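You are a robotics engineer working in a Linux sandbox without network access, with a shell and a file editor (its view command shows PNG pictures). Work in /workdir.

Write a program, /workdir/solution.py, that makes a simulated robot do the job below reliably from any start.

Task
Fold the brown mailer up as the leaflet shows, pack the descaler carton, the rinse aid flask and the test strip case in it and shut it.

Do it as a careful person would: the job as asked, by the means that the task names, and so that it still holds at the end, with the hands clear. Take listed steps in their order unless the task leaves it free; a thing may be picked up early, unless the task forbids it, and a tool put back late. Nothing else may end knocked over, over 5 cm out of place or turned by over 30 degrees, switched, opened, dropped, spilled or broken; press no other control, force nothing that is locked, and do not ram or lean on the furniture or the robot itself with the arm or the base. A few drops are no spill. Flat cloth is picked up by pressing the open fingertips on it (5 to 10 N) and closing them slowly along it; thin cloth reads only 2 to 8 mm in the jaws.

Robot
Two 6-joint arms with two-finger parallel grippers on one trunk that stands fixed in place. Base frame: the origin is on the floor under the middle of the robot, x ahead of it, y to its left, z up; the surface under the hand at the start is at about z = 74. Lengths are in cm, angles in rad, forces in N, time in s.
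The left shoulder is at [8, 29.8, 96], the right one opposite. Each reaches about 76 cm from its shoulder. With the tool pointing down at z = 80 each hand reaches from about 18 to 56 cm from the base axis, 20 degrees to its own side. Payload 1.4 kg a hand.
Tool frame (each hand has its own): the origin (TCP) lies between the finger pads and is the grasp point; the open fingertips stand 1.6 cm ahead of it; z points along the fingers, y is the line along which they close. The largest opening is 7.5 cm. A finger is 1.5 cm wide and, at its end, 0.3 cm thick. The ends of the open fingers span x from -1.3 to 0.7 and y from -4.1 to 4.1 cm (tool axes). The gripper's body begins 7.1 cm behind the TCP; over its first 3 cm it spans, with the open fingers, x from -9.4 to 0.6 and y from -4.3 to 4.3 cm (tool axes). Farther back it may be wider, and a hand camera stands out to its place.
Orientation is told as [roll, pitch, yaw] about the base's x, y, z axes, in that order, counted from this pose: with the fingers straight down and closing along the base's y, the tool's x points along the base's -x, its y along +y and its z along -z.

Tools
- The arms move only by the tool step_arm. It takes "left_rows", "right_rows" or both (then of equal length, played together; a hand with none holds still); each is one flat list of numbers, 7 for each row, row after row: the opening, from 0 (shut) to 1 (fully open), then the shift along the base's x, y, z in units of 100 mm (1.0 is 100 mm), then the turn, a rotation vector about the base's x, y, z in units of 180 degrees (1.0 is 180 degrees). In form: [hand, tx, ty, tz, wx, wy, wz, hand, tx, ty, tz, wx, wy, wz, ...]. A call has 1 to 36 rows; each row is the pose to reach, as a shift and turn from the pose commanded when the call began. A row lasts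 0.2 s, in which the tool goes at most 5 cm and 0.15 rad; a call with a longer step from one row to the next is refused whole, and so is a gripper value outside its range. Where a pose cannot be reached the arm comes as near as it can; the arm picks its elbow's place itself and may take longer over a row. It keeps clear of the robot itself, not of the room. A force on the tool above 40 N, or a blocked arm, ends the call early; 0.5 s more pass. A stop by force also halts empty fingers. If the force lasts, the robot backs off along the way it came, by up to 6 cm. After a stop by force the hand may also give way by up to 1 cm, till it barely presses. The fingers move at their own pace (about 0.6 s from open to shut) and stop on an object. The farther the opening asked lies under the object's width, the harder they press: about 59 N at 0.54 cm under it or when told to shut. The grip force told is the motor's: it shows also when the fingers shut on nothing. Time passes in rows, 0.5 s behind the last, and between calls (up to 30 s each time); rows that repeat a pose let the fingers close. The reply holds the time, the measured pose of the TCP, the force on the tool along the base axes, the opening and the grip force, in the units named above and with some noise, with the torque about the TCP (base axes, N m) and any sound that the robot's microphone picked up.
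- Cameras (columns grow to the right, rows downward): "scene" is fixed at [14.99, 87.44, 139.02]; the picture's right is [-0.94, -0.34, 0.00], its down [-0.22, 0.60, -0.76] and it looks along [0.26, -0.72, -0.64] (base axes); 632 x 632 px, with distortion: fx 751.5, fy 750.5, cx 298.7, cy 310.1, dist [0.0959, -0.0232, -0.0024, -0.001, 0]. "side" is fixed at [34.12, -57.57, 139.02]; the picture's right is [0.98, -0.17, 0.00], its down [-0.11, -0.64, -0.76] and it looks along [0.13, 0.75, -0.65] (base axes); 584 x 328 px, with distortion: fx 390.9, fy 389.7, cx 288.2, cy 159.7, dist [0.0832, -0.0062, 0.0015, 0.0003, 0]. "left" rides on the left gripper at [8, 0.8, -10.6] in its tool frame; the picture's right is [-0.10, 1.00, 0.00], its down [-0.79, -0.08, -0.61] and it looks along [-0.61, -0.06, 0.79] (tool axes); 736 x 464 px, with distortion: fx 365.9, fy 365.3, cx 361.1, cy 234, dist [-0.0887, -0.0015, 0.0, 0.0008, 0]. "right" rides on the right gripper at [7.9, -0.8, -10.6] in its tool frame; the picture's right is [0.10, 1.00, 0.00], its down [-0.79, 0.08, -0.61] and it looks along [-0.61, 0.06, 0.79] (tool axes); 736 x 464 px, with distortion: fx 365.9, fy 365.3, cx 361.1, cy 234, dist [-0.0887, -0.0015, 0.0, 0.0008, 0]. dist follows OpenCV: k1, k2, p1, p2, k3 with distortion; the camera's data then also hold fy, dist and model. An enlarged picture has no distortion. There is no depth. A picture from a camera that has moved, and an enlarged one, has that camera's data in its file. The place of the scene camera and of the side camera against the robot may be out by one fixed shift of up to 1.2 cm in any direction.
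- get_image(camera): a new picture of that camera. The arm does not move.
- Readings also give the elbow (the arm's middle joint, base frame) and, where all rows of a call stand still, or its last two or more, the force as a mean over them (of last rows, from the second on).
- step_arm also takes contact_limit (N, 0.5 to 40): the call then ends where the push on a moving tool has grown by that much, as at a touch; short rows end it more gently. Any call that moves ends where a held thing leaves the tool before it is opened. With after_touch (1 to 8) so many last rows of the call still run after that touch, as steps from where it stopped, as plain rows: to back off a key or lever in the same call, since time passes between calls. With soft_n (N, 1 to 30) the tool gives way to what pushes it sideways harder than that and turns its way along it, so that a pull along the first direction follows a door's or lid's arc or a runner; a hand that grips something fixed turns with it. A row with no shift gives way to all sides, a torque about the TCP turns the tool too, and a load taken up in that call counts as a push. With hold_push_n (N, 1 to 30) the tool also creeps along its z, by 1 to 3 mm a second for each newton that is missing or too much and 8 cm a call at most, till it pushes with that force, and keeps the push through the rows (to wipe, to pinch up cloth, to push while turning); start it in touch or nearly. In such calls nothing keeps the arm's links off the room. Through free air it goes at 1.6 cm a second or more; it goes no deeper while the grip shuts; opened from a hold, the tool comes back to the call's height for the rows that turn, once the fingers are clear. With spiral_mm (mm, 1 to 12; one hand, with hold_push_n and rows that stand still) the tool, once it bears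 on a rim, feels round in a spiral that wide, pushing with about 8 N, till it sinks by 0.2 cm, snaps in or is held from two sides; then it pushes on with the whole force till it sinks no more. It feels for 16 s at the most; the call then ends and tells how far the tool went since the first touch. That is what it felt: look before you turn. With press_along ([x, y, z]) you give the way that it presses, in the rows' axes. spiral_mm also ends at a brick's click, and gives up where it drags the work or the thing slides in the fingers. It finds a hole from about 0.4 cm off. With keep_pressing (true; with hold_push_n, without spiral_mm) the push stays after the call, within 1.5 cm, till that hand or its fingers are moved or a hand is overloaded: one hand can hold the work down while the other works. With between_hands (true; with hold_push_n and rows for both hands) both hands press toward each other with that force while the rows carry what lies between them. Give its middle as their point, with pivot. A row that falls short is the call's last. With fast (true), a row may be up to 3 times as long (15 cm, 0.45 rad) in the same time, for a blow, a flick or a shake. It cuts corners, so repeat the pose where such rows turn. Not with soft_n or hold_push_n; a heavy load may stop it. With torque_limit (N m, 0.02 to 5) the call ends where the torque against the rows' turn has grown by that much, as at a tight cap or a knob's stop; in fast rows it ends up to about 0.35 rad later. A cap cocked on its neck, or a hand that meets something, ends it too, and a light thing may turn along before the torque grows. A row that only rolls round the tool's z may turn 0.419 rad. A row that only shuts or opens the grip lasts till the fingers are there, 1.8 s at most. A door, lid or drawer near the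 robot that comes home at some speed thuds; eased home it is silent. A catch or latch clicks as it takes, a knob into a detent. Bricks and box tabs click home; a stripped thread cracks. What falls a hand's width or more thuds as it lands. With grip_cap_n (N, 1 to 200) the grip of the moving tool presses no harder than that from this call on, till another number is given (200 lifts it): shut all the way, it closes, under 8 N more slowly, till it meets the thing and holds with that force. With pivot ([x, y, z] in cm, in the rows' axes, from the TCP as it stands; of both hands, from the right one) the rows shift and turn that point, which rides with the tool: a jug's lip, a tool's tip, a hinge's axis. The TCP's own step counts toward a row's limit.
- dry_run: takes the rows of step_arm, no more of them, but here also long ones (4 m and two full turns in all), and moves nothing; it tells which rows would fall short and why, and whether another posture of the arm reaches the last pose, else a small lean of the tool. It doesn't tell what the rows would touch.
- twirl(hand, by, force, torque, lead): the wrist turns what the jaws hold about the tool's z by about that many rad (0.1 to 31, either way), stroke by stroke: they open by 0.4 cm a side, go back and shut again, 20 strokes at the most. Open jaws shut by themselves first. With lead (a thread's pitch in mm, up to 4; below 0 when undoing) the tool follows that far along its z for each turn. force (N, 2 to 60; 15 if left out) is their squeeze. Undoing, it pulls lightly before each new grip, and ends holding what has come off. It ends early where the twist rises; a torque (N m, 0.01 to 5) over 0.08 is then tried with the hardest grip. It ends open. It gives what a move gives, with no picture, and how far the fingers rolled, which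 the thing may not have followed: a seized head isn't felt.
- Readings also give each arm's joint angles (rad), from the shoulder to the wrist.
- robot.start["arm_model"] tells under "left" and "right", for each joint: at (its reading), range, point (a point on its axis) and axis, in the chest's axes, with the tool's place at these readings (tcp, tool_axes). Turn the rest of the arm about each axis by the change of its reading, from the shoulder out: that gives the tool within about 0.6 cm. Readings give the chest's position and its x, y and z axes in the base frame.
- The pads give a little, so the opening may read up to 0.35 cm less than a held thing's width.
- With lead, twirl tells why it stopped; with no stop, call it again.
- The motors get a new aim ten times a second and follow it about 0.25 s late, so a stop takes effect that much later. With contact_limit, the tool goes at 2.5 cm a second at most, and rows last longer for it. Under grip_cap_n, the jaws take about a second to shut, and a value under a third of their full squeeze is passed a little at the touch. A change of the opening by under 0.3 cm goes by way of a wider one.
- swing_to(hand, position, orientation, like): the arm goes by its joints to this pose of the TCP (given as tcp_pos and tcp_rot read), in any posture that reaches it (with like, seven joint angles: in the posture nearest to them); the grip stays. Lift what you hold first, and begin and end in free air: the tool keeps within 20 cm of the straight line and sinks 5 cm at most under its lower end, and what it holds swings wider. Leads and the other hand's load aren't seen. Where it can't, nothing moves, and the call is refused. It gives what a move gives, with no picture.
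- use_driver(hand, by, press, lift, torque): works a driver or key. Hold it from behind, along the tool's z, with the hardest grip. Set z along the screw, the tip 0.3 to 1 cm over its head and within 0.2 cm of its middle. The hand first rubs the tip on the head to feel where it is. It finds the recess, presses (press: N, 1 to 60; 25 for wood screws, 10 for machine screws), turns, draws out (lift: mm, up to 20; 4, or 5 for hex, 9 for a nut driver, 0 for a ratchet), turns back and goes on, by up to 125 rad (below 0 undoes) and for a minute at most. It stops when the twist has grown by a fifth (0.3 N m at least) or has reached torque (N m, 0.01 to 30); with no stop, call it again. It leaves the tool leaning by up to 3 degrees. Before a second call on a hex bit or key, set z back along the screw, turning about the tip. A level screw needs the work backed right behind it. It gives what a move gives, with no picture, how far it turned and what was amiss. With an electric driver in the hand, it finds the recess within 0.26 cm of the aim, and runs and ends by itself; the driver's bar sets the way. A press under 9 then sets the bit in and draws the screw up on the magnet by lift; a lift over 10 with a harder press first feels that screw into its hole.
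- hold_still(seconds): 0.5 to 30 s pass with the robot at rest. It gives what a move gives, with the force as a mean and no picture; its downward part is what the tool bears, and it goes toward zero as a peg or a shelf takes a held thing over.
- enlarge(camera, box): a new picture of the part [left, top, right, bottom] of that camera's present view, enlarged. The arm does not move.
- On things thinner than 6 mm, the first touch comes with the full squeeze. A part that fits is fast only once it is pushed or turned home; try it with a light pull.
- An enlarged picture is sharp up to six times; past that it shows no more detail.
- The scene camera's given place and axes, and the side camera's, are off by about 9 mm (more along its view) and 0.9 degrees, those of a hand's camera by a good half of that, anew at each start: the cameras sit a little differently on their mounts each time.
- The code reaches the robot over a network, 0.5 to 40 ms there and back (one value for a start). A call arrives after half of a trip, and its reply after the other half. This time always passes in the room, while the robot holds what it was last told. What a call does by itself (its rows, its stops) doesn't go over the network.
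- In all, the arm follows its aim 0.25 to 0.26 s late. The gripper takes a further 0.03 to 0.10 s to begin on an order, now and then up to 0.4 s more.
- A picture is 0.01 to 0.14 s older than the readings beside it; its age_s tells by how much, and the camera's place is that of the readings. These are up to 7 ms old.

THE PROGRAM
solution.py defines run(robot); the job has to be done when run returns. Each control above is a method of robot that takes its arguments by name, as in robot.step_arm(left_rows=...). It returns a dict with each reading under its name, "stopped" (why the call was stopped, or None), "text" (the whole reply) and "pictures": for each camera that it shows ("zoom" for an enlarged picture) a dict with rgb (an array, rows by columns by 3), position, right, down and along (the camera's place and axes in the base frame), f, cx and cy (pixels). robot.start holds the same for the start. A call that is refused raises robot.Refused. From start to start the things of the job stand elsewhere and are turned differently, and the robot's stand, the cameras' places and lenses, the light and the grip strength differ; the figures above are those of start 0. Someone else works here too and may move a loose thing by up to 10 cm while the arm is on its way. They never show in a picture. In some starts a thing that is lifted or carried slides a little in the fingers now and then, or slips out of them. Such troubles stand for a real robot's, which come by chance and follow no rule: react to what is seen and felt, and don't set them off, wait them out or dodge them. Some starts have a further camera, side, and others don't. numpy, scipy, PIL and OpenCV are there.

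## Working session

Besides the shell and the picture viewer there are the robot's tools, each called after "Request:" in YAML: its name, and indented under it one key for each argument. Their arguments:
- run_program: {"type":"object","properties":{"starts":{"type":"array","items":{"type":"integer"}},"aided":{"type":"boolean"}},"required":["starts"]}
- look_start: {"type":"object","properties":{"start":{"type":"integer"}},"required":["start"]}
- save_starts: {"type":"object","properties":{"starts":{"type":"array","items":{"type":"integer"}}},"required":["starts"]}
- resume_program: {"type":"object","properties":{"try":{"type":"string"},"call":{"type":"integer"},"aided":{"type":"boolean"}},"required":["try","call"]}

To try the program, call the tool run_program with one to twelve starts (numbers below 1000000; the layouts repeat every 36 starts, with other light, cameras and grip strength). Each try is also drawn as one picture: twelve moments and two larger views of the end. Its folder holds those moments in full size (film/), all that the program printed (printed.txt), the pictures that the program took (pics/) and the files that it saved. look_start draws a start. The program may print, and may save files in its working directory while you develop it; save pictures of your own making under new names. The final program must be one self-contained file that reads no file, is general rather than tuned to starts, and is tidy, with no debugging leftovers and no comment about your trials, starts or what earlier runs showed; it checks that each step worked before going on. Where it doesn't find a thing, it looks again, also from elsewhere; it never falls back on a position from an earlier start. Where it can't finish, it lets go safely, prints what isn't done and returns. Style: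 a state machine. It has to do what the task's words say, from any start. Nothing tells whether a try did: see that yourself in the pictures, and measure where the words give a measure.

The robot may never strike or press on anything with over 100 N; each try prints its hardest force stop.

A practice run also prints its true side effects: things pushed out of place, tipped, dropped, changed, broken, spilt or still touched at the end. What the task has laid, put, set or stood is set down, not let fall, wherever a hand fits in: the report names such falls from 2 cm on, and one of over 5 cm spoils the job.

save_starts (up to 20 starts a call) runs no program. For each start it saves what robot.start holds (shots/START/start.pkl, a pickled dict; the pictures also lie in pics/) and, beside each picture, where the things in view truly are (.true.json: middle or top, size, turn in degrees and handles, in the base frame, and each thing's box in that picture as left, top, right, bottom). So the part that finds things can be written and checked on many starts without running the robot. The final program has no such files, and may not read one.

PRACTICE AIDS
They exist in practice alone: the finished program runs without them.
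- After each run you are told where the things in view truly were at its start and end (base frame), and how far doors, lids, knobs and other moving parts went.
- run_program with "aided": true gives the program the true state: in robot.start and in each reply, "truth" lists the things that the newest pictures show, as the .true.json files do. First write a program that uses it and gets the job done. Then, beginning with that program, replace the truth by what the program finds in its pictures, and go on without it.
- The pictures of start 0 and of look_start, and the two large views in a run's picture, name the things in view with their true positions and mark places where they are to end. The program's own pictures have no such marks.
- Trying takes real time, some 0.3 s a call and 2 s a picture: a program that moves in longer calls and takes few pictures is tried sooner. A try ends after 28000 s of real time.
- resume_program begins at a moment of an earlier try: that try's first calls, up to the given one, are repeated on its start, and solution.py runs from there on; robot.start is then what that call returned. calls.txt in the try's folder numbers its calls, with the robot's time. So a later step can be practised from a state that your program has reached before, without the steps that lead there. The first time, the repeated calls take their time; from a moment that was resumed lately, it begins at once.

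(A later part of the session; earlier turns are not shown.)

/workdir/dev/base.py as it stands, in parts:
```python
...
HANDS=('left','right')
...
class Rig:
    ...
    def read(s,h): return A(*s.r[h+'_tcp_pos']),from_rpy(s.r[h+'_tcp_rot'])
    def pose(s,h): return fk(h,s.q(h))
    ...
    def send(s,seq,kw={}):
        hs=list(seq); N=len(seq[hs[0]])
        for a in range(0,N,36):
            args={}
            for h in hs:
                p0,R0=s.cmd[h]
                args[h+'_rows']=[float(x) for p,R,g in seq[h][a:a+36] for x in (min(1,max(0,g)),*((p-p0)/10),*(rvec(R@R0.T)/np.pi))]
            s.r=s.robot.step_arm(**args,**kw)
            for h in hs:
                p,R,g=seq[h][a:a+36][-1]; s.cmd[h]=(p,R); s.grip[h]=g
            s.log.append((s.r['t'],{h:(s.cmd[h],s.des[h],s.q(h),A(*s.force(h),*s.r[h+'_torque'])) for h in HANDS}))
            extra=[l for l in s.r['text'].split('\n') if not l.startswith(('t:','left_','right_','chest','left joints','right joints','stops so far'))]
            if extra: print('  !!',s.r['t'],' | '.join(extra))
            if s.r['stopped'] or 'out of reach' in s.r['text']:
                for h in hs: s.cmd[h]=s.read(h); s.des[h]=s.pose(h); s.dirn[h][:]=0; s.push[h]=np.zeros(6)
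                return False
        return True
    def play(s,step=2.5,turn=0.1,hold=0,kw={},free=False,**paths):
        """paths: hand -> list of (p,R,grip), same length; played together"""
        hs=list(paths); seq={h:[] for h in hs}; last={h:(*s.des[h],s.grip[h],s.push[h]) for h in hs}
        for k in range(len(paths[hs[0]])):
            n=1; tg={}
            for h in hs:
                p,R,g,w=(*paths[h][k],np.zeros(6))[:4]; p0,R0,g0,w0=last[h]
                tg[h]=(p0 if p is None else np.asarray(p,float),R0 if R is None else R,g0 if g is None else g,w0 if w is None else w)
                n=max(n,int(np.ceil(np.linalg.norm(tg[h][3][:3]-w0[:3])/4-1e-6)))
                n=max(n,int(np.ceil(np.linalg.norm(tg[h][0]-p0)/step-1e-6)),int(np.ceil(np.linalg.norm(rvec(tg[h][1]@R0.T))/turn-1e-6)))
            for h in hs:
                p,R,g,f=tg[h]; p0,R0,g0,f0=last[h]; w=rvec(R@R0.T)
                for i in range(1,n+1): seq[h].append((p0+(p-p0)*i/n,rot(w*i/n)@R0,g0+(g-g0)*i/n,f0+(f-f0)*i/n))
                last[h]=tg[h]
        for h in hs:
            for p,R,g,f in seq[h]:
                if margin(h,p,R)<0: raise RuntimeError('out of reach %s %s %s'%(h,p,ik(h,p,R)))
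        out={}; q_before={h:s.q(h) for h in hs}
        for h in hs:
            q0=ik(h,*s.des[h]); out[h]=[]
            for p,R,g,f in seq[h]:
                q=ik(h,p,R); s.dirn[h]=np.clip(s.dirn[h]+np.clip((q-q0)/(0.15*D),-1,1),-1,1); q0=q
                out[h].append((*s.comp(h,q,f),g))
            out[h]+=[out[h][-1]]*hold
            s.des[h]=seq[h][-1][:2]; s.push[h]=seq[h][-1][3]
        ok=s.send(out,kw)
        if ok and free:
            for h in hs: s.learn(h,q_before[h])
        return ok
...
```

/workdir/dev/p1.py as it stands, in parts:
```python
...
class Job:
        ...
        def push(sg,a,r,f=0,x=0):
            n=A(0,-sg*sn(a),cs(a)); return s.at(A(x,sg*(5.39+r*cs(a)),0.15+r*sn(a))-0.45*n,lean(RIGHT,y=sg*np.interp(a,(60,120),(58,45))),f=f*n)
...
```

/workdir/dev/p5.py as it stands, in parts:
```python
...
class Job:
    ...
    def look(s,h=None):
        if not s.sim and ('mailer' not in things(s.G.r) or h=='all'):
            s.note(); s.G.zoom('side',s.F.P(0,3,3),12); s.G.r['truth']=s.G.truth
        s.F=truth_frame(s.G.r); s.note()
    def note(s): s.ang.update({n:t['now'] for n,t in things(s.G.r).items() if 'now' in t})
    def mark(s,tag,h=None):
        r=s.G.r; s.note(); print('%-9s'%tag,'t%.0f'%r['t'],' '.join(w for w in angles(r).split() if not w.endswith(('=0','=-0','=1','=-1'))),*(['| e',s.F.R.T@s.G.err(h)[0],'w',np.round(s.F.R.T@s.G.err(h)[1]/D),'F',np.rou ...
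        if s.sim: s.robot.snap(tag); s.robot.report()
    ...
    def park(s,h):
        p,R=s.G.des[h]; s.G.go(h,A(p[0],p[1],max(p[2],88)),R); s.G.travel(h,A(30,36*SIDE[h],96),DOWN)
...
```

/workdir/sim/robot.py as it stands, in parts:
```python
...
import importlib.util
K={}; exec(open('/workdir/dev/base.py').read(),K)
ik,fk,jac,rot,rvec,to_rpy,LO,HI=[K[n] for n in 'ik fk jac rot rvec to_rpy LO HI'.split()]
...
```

```bash
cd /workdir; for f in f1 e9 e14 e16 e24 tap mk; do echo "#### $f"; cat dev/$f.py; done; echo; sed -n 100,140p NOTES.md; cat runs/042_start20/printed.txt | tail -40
```

```text
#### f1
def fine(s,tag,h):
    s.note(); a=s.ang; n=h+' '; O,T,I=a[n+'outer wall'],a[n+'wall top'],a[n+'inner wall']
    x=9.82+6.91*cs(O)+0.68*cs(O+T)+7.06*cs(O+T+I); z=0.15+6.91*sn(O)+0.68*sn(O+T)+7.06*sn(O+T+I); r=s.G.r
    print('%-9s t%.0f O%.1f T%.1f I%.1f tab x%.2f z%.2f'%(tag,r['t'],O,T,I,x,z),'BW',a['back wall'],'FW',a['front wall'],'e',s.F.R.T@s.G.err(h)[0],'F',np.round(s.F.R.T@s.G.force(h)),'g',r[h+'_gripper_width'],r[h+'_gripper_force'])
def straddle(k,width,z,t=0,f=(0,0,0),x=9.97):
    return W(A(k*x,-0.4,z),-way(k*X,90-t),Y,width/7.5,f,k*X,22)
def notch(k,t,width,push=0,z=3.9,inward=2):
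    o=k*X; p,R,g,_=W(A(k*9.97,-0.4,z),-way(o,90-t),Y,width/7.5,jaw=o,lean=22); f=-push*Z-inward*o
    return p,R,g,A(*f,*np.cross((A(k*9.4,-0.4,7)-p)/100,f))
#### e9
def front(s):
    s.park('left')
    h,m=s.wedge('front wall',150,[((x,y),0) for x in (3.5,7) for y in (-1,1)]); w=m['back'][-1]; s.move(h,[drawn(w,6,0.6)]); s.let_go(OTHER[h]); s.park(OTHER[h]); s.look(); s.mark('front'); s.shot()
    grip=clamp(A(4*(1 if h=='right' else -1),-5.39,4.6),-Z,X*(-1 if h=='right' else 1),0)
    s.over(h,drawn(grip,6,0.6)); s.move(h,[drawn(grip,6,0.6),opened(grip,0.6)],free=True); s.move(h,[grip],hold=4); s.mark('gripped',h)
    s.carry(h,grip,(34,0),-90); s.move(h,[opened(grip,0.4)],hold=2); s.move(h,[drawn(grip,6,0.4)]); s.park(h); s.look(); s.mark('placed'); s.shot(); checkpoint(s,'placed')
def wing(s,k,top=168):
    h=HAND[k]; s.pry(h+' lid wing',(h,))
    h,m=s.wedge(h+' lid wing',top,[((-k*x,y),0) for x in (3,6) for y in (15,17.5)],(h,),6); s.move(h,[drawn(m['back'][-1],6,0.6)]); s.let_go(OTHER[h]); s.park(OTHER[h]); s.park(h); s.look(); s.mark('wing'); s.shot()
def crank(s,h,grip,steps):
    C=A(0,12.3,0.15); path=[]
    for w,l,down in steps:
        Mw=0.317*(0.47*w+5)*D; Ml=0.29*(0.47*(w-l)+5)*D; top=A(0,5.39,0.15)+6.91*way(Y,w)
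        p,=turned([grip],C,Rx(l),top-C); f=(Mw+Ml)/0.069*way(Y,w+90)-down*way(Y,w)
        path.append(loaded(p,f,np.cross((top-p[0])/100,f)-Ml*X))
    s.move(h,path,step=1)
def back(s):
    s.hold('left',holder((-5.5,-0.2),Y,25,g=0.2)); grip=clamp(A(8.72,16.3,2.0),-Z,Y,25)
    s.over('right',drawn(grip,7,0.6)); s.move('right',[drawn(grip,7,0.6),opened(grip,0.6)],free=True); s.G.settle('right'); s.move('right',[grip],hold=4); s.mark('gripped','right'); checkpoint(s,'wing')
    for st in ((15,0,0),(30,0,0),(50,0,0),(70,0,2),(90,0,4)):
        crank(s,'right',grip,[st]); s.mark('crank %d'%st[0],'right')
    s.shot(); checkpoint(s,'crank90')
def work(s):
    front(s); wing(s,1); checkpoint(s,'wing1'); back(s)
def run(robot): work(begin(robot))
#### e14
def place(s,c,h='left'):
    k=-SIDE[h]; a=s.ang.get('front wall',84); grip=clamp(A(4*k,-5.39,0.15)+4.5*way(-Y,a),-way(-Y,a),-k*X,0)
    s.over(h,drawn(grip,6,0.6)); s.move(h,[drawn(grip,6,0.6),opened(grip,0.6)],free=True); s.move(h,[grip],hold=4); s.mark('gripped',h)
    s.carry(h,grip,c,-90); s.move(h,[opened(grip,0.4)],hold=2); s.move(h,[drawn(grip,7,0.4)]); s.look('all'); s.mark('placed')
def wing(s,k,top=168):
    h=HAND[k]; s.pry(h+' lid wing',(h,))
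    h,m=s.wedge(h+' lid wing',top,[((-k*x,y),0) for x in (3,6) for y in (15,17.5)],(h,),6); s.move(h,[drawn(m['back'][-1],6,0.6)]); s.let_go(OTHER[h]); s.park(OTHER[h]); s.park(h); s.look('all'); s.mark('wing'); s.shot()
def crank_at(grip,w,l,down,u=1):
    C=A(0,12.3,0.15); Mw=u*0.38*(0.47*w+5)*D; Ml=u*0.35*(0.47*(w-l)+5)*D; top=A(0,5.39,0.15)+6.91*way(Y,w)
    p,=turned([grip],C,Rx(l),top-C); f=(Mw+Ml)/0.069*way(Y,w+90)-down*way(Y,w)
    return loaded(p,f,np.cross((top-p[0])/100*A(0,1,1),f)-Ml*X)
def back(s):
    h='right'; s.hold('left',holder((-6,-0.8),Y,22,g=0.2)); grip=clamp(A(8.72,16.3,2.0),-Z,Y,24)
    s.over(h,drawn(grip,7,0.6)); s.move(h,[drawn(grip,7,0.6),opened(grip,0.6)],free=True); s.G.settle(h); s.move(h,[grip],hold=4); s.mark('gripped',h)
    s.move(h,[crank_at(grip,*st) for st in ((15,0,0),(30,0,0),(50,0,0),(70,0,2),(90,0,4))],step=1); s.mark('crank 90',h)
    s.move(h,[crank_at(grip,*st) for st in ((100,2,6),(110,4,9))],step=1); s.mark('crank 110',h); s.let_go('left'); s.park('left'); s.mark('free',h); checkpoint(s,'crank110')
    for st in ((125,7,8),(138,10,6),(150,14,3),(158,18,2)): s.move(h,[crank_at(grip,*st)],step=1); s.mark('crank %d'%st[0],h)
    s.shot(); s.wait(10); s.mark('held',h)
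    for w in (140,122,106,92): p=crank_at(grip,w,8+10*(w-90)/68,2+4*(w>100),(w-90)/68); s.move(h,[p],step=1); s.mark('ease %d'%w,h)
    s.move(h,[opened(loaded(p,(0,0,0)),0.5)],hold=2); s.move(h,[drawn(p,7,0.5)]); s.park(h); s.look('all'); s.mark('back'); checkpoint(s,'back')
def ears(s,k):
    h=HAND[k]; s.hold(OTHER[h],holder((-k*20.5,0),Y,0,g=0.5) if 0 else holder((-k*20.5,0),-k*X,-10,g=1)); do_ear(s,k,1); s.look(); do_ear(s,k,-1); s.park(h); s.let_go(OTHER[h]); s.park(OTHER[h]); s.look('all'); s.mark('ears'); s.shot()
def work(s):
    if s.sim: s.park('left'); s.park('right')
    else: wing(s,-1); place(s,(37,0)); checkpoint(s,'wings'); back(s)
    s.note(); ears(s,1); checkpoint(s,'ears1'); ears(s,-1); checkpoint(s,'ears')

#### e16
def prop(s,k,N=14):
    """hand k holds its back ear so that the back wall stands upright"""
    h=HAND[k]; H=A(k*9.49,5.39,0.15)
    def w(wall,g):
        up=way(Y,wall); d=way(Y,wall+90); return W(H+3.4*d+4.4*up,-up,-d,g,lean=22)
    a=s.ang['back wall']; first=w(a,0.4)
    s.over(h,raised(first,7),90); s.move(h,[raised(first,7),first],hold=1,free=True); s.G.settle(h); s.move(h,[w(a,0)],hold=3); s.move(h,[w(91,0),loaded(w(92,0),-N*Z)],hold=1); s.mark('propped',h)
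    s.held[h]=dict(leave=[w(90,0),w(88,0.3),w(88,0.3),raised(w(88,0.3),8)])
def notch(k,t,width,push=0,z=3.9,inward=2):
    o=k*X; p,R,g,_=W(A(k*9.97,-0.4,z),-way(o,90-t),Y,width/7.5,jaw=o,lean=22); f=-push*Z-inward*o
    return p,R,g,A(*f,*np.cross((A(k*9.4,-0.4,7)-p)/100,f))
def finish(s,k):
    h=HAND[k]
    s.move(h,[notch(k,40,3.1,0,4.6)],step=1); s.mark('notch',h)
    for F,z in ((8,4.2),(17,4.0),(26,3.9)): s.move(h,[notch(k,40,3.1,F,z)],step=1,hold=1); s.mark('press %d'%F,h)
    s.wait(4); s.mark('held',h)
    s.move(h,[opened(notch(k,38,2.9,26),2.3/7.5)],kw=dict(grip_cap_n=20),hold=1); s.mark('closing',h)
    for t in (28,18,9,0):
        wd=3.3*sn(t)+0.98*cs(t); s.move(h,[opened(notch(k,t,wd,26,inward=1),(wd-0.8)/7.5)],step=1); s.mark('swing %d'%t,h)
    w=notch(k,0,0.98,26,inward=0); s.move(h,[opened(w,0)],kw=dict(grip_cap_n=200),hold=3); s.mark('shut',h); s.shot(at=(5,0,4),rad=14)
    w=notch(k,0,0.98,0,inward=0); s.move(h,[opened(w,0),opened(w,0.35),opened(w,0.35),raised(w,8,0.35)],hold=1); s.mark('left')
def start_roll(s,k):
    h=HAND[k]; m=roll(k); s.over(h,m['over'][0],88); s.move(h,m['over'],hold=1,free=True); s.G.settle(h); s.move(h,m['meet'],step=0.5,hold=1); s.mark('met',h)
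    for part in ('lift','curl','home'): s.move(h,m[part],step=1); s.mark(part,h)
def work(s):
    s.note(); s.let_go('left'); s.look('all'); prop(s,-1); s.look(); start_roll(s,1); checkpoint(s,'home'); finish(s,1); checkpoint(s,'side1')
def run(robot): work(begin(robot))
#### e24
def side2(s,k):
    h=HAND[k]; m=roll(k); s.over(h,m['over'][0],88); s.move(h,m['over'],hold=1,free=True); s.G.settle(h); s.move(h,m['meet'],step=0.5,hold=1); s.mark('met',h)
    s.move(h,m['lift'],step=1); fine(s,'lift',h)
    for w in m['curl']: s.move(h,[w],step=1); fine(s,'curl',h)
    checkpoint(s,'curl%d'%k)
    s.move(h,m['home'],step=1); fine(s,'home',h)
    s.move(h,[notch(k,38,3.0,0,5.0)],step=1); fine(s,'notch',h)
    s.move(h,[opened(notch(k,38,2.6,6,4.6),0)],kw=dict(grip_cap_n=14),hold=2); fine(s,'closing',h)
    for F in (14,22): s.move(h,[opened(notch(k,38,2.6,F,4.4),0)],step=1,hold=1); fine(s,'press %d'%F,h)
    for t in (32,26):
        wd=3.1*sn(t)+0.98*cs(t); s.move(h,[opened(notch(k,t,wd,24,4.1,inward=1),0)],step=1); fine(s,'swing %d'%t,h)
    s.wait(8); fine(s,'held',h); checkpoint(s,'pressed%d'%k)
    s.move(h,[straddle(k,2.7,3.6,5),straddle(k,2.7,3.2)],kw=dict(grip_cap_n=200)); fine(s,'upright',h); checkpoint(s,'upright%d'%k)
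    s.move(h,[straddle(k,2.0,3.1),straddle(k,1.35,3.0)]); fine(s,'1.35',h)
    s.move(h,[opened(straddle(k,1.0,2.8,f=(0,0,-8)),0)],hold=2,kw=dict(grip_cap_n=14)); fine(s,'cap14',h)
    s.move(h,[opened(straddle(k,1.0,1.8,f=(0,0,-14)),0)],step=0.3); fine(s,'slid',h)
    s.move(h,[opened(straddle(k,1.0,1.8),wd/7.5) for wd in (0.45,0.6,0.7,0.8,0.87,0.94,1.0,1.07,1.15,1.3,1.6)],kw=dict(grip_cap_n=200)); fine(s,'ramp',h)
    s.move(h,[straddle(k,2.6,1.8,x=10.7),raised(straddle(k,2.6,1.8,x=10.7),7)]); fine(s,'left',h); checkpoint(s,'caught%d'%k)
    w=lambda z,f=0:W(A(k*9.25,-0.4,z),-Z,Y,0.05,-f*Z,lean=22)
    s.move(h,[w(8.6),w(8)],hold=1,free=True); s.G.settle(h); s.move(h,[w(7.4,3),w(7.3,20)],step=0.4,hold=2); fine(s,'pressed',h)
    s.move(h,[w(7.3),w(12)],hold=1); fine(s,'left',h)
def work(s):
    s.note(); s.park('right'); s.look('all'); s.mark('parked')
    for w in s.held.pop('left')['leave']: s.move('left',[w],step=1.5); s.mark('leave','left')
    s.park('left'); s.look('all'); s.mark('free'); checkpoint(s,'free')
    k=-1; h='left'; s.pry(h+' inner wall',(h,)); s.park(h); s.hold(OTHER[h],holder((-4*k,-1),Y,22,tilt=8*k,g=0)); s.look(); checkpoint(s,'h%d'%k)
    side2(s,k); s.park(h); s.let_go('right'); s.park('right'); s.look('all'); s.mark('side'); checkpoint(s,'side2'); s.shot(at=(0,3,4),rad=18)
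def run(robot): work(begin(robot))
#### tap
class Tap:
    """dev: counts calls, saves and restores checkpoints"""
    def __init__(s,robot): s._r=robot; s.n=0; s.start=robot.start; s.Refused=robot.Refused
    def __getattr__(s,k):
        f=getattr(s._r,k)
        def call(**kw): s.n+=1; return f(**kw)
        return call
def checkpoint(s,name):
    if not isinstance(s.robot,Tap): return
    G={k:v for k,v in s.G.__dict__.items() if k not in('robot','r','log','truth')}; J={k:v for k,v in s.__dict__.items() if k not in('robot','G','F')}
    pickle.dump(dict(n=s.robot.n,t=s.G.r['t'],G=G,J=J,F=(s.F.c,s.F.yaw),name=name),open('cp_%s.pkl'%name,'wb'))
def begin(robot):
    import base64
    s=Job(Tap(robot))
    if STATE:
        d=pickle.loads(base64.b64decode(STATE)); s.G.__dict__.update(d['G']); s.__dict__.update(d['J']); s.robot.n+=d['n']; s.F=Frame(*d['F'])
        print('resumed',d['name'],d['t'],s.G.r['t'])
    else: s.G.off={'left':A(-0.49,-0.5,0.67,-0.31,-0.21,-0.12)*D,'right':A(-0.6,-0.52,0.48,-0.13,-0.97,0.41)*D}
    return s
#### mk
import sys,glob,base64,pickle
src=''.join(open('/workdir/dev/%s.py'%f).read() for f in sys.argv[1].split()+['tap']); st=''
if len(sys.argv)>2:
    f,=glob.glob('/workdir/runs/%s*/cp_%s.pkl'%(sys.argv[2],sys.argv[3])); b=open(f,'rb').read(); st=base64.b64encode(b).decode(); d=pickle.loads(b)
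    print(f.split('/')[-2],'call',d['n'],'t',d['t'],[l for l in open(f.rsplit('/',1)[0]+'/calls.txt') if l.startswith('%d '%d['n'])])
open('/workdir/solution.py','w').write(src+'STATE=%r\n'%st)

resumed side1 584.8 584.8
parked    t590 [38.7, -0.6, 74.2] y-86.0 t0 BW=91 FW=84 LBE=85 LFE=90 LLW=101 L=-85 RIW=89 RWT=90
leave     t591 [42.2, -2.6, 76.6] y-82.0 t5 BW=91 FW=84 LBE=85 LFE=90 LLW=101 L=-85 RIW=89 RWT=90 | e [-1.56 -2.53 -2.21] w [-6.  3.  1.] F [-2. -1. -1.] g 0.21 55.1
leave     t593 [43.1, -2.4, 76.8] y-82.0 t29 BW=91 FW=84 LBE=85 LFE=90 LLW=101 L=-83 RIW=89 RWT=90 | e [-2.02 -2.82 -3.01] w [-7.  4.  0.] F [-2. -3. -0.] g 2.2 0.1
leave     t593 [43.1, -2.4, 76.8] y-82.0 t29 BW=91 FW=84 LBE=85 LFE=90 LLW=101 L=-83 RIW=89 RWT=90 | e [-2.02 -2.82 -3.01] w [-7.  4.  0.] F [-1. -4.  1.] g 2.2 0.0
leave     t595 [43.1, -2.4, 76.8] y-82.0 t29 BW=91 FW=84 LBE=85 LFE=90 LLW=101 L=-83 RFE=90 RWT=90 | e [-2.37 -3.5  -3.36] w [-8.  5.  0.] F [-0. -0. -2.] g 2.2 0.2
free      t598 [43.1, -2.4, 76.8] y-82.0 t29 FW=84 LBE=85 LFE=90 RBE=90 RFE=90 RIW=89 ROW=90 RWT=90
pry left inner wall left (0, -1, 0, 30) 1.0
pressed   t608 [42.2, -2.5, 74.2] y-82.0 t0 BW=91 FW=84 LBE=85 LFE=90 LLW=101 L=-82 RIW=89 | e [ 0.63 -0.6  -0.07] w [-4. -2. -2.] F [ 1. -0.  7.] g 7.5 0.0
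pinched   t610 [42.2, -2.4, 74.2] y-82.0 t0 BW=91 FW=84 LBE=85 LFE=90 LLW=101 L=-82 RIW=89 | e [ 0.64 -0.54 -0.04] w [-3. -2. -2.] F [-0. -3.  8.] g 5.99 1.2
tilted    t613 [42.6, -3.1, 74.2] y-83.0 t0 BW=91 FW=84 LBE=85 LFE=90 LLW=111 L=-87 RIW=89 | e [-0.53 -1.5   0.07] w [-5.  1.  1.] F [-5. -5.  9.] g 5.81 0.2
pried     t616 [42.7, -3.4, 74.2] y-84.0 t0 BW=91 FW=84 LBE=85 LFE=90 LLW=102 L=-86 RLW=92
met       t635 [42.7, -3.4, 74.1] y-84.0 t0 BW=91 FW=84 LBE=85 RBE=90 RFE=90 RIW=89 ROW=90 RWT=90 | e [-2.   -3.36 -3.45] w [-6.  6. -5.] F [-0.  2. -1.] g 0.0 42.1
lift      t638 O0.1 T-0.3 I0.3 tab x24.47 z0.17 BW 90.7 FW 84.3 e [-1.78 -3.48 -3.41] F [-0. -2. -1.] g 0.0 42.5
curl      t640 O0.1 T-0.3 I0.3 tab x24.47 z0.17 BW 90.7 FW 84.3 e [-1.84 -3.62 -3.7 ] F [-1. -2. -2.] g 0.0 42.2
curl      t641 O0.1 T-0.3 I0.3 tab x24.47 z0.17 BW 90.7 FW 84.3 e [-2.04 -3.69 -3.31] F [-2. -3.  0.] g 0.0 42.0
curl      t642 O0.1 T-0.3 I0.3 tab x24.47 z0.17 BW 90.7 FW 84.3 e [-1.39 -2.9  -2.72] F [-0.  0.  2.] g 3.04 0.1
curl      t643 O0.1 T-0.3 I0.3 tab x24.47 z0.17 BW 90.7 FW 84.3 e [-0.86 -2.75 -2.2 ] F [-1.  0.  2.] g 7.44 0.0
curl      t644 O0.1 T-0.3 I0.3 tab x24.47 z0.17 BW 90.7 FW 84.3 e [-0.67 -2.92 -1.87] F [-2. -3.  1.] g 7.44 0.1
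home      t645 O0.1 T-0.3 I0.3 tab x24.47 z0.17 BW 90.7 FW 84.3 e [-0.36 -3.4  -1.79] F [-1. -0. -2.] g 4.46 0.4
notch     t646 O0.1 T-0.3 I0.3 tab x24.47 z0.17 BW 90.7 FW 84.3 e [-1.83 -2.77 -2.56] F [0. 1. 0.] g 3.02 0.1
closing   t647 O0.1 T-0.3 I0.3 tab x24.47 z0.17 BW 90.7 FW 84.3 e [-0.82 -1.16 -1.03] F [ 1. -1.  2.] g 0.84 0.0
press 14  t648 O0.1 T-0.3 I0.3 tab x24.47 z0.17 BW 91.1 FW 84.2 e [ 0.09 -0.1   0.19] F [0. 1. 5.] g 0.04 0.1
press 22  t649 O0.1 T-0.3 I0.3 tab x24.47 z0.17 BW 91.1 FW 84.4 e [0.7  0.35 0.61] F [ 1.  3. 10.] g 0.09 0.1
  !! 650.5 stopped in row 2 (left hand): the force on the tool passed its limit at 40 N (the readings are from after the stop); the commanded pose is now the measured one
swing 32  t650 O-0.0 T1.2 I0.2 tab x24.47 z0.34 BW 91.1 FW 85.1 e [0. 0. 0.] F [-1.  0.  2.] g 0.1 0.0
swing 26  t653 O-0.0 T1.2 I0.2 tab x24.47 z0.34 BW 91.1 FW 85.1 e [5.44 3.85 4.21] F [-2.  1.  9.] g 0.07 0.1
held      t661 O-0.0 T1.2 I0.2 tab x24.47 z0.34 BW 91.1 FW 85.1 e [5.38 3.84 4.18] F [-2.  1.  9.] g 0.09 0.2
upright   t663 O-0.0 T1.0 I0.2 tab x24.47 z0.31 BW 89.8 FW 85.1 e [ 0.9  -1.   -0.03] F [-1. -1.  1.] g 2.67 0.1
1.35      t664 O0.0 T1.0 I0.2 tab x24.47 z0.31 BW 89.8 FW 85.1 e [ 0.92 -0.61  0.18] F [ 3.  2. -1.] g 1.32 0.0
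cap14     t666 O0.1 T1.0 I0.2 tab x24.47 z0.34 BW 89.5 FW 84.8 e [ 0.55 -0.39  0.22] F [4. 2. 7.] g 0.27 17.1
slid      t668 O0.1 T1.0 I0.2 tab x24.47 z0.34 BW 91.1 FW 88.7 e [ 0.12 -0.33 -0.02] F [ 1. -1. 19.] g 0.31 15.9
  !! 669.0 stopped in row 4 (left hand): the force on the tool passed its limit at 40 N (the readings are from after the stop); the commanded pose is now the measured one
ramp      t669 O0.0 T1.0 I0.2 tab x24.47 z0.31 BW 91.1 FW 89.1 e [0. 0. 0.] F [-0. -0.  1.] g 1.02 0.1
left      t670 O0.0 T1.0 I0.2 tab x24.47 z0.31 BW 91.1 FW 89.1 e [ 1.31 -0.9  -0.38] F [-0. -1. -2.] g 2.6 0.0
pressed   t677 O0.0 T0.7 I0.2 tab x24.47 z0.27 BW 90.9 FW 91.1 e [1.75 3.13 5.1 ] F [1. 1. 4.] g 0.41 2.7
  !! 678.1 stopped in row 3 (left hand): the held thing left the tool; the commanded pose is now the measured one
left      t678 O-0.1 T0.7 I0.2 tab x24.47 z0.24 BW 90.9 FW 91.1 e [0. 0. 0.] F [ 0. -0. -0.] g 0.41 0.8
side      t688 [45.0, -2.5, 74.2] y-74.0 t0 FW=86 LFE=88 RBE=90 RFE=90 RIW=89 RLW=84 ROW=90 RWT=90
```

```bash
cd /workdir
python3 - <<'E'
s=open('dev/base.py').read()
s=s.replace("for h in hs: s.cmd[h]=s.read(h); s.des[h]=s.pose(h); s.dirn[h][:]=0; s.push[h]=np.zeros(6)\n                return False","for h in HANDS: s.sync(h)\n                return False")
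s=s.replace("    def play(s,","    def sync(s,h): s.cmd[h]=s.read(h); s.des[h]=s.pose(h); s.dirn[h][:]=0; s.push[h]=np.zeros(6)\n    def play(s,")
open('dev/base.py','w').write(s)
s=open('dev/e24.py').read()
s=s.replace("    s.note(); s.park('right'); s.look('all'); s.mark('parked')","    s.G.sync('left'); s.note(); s.park('right'); s.look('all'); s.mark('parked')")
open('dev/e24.py','w').write(s)
E
sim/run dev/mk.py "base p5 f1 e24" 039 side1
```

```text
039_start20 call 302 t 584.8 ['302 584.8 s enlarge\n']
```

Request:
resume_program:
  try: "039_start20"
  call: 302
  aided: true

```text
start 20: the program ran to its end; ended at 686 s after 66 calls; force stops 0; side effects: none; picture: runs/043_start20/film.png
truly, at the start (base frame, cm): brown mailer middle [41.6, -2.1, 74.1], turned -83.0 degrees; descaler carton middle [42.7, -38.3, 74.9], turned -108.0 degrees; brown mailer inside top [42.0, -2.0, 74.3], turned -83.0 degrees; rinse aid flask middle [62.6, 20.5, 75.0], turned 138.0 degrees; test strip case middle [63.7, -33.5, 74.8], turned 97.0 degrees; brown mailer right front ear middle [34.5, -15.0, 74.1], turned to -0.0 degrees (shut 90.0, open 0.0); brown mailer front wall middle [32.9, -3.2, 74.1], turned to -0.0 degrees (shut 90.0, open 0.0); brown mailer right outer wall middle [43.3, -15.3, 74.1], turned to -0.0 degrees (shut 90.0, open 0.0); brown mailer right wall top middle [43.7, -19.0, 74.1], turned to 0.0 degrees (shut 90.0, open 0.0); brown mailer right inner wall middle [44.2, -22.7, 74.1], turned to 0.0 degrees (shut 90.0, open 0.0); brown mailer right back ear middle [51.7, -12.8, 74.1], turned to 0.0 degrees (shut 90.0, open 0.0); brown mailer left inner wall middle [39.1, 18.6, 74.1], turned to 0.0 degrees (shut 90.0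, open 0.0); cream pot middle [63.3, 61.0, 77.1], turned 90.0 degrees; brown mailer left front ear middle [31.5, 8.6, 74.1], turned to -0.0 degrees (shut 90.0, open 0.0); brown mailer back wall middle [50.4, -1.0, 74.1], turned to -0.0 degrees (shut 90.0, open 0.0); brown mailer left wall top middle [39.5, 14.9, 74.1], turned to 0.0 degrees (shut 90.0, open 0.0)
truly, at the end (base frame, cm): brown mailer middle [39.5, -0.7, 74.1], turned -85.0 degrees; descaler carton middle [42.7, -38.3, 74.9], turned -108.0 degrees; brown mailer inside top [39.9, -0.7, 74.3], turned -85.0 degrees; rinse aid flask middle [62.6, 20.5, 75.0], turned 138.0 degrees; test strip case middle [63.7, -33.5, 74.8], turned 97.0 degrees; brown mailer left inner wall middle [38.0, 15.9, 79.6], turned to 14.5 degrees (shut 90.0, open 0.0); brown mailer left wall top middle [38.0, 15.9, 75.9], turned to 64.8 degrees (shut 90.0, open 0.0); brown mailer right wall top middle [40.3, -10.2, 81.1], turned to 90.3 degrees (shut 90.0, open 0.0); brown mailer left outer wall middle [38.3, 12.5, 74.9], turned to 11.7 degrees (shut 90.0, open 0.0); brown mailer right front ear middle [37.1, -10.5, 77.6], turned to 89.5 degrees (shut 90.0, open 0.0); brown mailer left front ear middle [35.4, 8.4, 77.6], turned to 90.6 degrees (shut 90.0, open 0.0); brown mailer right outer wall middle [40.3, -10.5, 77.6], turned to 89.6 degrees (shut 90.0, open 0.0); brown mailer right inner wall middle [40.3, -9.8, 77.7], turned to 89.1 degrees (shut 90.0, open 0.0); brown mailer left back ear middle [41.5, 9.3, 77.4], turned to 83.8 degrees (shut 90.0, open 0.0); brown mailer right back ear middle [43.2, -9.9, 77.4], turned to 89.5 degrees (shut 90.0, open 0.0); brown mailer left lid wing middle [48.9, 8.4, 84.0], turned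 to 102.2 degrees (shut 90.0, open 0.0)
truly, parts that move: brown mailer right front ear turns from 90 (shut) to 0 (open) degrees: -0 at the start, -0 to 89.8 on the way, 89.5 at the end; brown mailer front wall turns from 90 (shut) to 0 (open) degrees: -0 at the start, -0 to 91.1 on the way, 86 at the end; brown mailer right outer wall turns from 90 (shut) to 0 (open) degrees: -0 at the start, -0 to 89.6 on the way, 89.6 at the end; brown mailer right wall top turns from 90 (shut) to 0 (open) degrees: 0 at the start, 0 to 90.5 on the way, 90.3 at the end; brown mailer right inner wall turns from 90 (shut) to 0 (open) degrees: 0 at the start, 0 to 89.1 on the way, 89.1 at the end; brown mailer right back ear turns from 90 (shut) to 0 (open) degrees: 0 at the start, 0 to 89.5 on the way, 89.5 at the end; brown mailer left inner wall turns from 90 (shut) to 0 (open) degrees: 0 at the start, -12.8 to 100.4 on the way, 14.5 at the end; brown mailer left front ear turns from 90 (shut) to 0 (open) degrees: -0 at the start, -0 to 102.5 on the way, 90.6 at the end
38.8
curl      t638 O53.6 T14.2 I53.4 tab x10.52 z12.38 BW 90.8 FW 84.3 e [-0.76  0.16 -0.66] F [-2. -3.  0.] g 0.0 39.4
curl      t639 O62.7 T15.9 I65.0 tab x7.44 z11.15 BW 90.8 FW 84.3 e [-0.37  0.2  -0.07] F [-2.  0.  5.] g 3.03 0.0
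curl      t640 O45.4 T19.0 I100.4 tab x8.15 z7.53 BW 90.8 FW 84.7 e [ 0.1   0.11 -1.78] F [-14.  -7.  25.] g 7.46 0.1
curl      t641 O34.8 T127.9 I-12.8 tab x8.74 z7.84 BW 90.8 FW 85.4 e [ 1.    0.06 -1.71] F [-13.  -8.  17.] g 7.5 0.1
home      t642 O15.4 T114.1 I36.4 tab x9.20 z4.23 BW 90.8 FW 87.4 e [0.68 0.54 0.87] F [-1. -0. -2.] g 4.52 0.3
notch     t643 O17.1 T109.6 I36.3 tab x9.27 z4.79 BW 90.8 FW 87.4 e [-0.25  0.2   0.01] F [-0. -1.  4.] g 3.03 0.2
closing   t644 O4.8 T109.6 I41.1 tab x10.00 z4.28 BW 90.7 FW 87.5 e [0.19 0.65 0.8 ] F [1. 2. 2.] g 1.27 5.3
press 14  t645 O4.2 T109.6 I40.2 tab x10.09 z4.37 BW 90.7 FW 89.4 e [0.17 0.59 0.88] F [ 2.  1. 11.] g 1.2 14.2
press 22  t646 O1.2 T109.6 I39.4 tab x10.36 z4.44 BW 90.7 FW 91.1 e [0.57 0.77 1.32] F [ 2.  2. 17.] g 1.21 14.7
swing 32  t648 O6.4 T109.6 I38.3 tab x10.03 z4.59 BW 90.7 FW 91.1 e [0.22 0.83 0.87] F [ 1.  2. 19.] g 1.02 23.9
swing 26  t649 O10.6 T98.1 I36.9 tab x10.57 z6.05 BW 90.7 FW 91.1 e [0.04 0.88 0.66] F [ 1.  2. 18.] g 0.84 14.6
held      t657 O10.6 T97.8 I36.8 tab x10.60 z6.10 BW 90.7 FW 91.1 e [0.18 0.79 0.67] F [ 2.  1. 17.] g 0.81 13.6
upright   t659 O11.7 T97.8 I15.8 tab x12.28 z7.95 BW 90.9 FW 91.1 e [-0.44 -0.08 -0.03] F [-2. -2.  1.] g 2.7 0.1
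1.35      t660 O11.7 T66.4 I15.8 tab x16.25 z9.26 BW 90.9 FW 91.1 e [0.16 0.08 0.29] F [ 2.  2. -2.] g 1.31 0.0
cap14     t662 O11.7 T66.4 I15.8 tab x16.25 z9.26 BW 90.9 FW 91.1 e [0.05 0.25 0.22] F [1. 1. 9.] g 0.28 18.2
slid      t664 O11.7 T66.4 I15.8 tab x16.25 z9.26 BW 90.9 FW 91.1 e [ 0.05  0.27 -0.17] F [-1. -3. 21.] g 0.28 16.7
ramp      t668 O5.8 T65.0 I15.8 tab x17.34 z8.54 BW 91.1 FW 90.9 e [0.21 0.69 1.25] F [ 0. -0.  0.] g 1.59 0.1
left      t669 O11.4 T65.0 I14.6 tab x16.63 z9.24 BW 91.1 FW 90.9 e [-0.02  0.32 -0.01] F [ 0.  1. -1.] g 2.58 0.1
pressed   t675 O11.3 T65.0 I14.6 tab x16.65 z9.22 BW 91.1 FW 91.0 e [0.72 1.89 3.38] F [2. 2. 5.] g 0.4 4.5
  !! 677.1 stopped in row 8 (left hand): the held thing left the tool; the commanded pose is now the measured one
left      t677 O11.3 T65.0 I14.5 tab x16.66 z9.22 BW 91.1 FW 86.0 e [0. 0. 0.] F [-0. -0.  1.] g 0.33 0.0
side      t686 [39.5, -0.7, 74.1] y-85.0 t0 LBE=84 LFE=91 LIW=14 LLW=102 LOW=12 LWT=65 RBE=90 RFE=90 RIW=89 ROW=90 RWT=90
```

```bash
cd /workdir; head -22 runs/043_start20/printed.txt
```

```text
resumed side1 584.8 584.8
parked    t590 [38.7, -0.6, 74.2] y-86.0 t0 BW=91 FW=84 LBE=85 LFE=90 LLW=101 L=-85 RIW=89 RWT=90
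leave     t591 [39.3, -0.8, 74.3] y-84.0 t1 BW=91 FW=84 LBE=87 LFE=90 LLW=101 L=-85 RIW=89 RWT=90 | e [ 0.02 -0.47 -0.1 ] w [-1.  0.  1.] F [-3. -2.  2.] g 0.21 55.1
leave     t592 [39.3, -0.8, 74.1] y-84.0 t0 BW=91 FW=84 LBE=88 LFE=90 LLW=101 L=-85 RIW=89 RWT=90 | e [ 0.14 -0.    0.18] w [-0. -0.  0.] F [-2. -3. -0.] g 2.2 0.1
leave     t593 [39.3, -0.8, 74.1] y-84.0 t0 BW=91 FW=84 LBE=88 LFE=90 LLW=101 L=-85 RIW=89 RWT=90 | e [0.15 0.01 0.22] w [-0. -0.  0.] F [-1. -4.  2.] g 2.2 0.0
leave     t594 [39.3, -0.8, 74.1] y-84.0 t0 BW=91 FW=84 LBE=88 LFE=90 LLW=101 L=-85 RLW=92 | e [-0.07 -0.53 -0.29] w [-1.  0.  0.] F [-0. -0. -2.] g 2.2 0.2
free      t598 [39.3, -0.8, 74.1] y-84.0 t0 LBE=88 LFE=90 LLW=101 RBE=90 RFE=90 RIW=89 ROW=90 RWT=90
pry left inner wall left (0, -1, 0, 30) 1.0
pressed   t605 [39.3, -0.8, 74.2] y-84.0 t0 BW=91 FW=84 LBE=88 LFE=90 LLW=101 L=-85 RIW=89 | e [0.33 0.16 0.23] w [ 0. -1.  0.] F [ 0.  2. 24.] g 7.49 0.0
pinched   t607 [39.3, -0.6, 74.2] y-84.0 t0 BW=91 FW=84 LBE=88 LFE=90 LLW=101 L=-85 RIW=89 | e [0.24 0.16 0.19] w [ 1. -1.  0.] F [-2. -1. 23.] g 6.5 14.7
tilted    t611 [39.3, -0.6, 74.2] y-84.0 t0 BW=91 FW=84 LBE=88 LFE=90 LIW=32 LLW=123 L=-87 RIW=89 | e [-0.07  0.11  0.11] w [ 1.  0. -0.] F [-2. -2. 21.] g 6.42 8.9
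pried     t613 [39.3, -0.7, 74.2] y-84.0 t0 BW=91 FW=84 LBE=88 LFE=90 LIW=11 LLW=102 L=-87 RWT=90
met       t633 [39.3, -0.6, 74.1] y-84.0 t0 BW=91 FW=84 LIW=12 L=-87 RBE=90 RFE=90 RIW=89 ROW=90 RWT=90 | e [-0.17  0.11 -0.21] w [-0.  1.  0.] F [-4.  1. -1.] g 0.0 39.5
lift      t636 O21.6 T15.7 I53.1 tab x16.74 z10.17 BW 90.8 FW 84.3 e [-0.23 -0.04 -0.2 ] F [-2. -1. -1.] g 0.0 39.1
curl      t637 O35.0 T15.6 I55.8 tab x13.92 z11.41 BW 90.8 FW 84.3 e [-0.45  0.17 -0.33] F [-2. -0. -0.] g 0.0 38.8
curl      t638 O53.6 T14.2 I53.4 tab x10.52 z12.38 BW 90.8 FW 84.3 e [-0.76  0.16 -0.66] F [-2. -3.  0.] g 0.0 39.4
curl      t639 O62.7 T15.9 I65.0 tab x7.44 z11.15 BW 90.8 FW 84.3 e [-0.37  0.2  -0.07] F [-2.  0.  5.] g 3.03 0.0
curl      t640 O45.4 T19.0 I100.4 tab x8.15 z7.53 BW 90.8 FW 84.7 e [ 0.1   0.11 -1.78] F [-14.  -7.  25.] g 7.46 0.1
curl      t641 O34.8 T127.9 I-12.8 tab x8.74 z7.84 BW 90.8 FW 85.4 e [ 1.    0.06 -1.71] F [-13.  -8.  17.] g 7.5 0.1
home      t642 O15.4 T114.1 I36.4 tab x9.20 z4.23 BW 90.8 FW 87.4 e [0.68 0.54 0.87] F [-1. -0. -2.] g 4.52 0.3
notch     t643 O17.1 T109.6 I36.3 tab x9.27 z4.79 BW 90.8 FW 87.4 e [-0.25  0.2   0.01] F [-0. -1.  4.] g 3.03 0.2
closing   t644 O4.8 T109.6 I41.1 tab x10.00 z4.28 BW 90.7 FW 87.5 e [0.19 0.65 0.8 ] F [1. 2. 2.] g 1.27 5.3
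```

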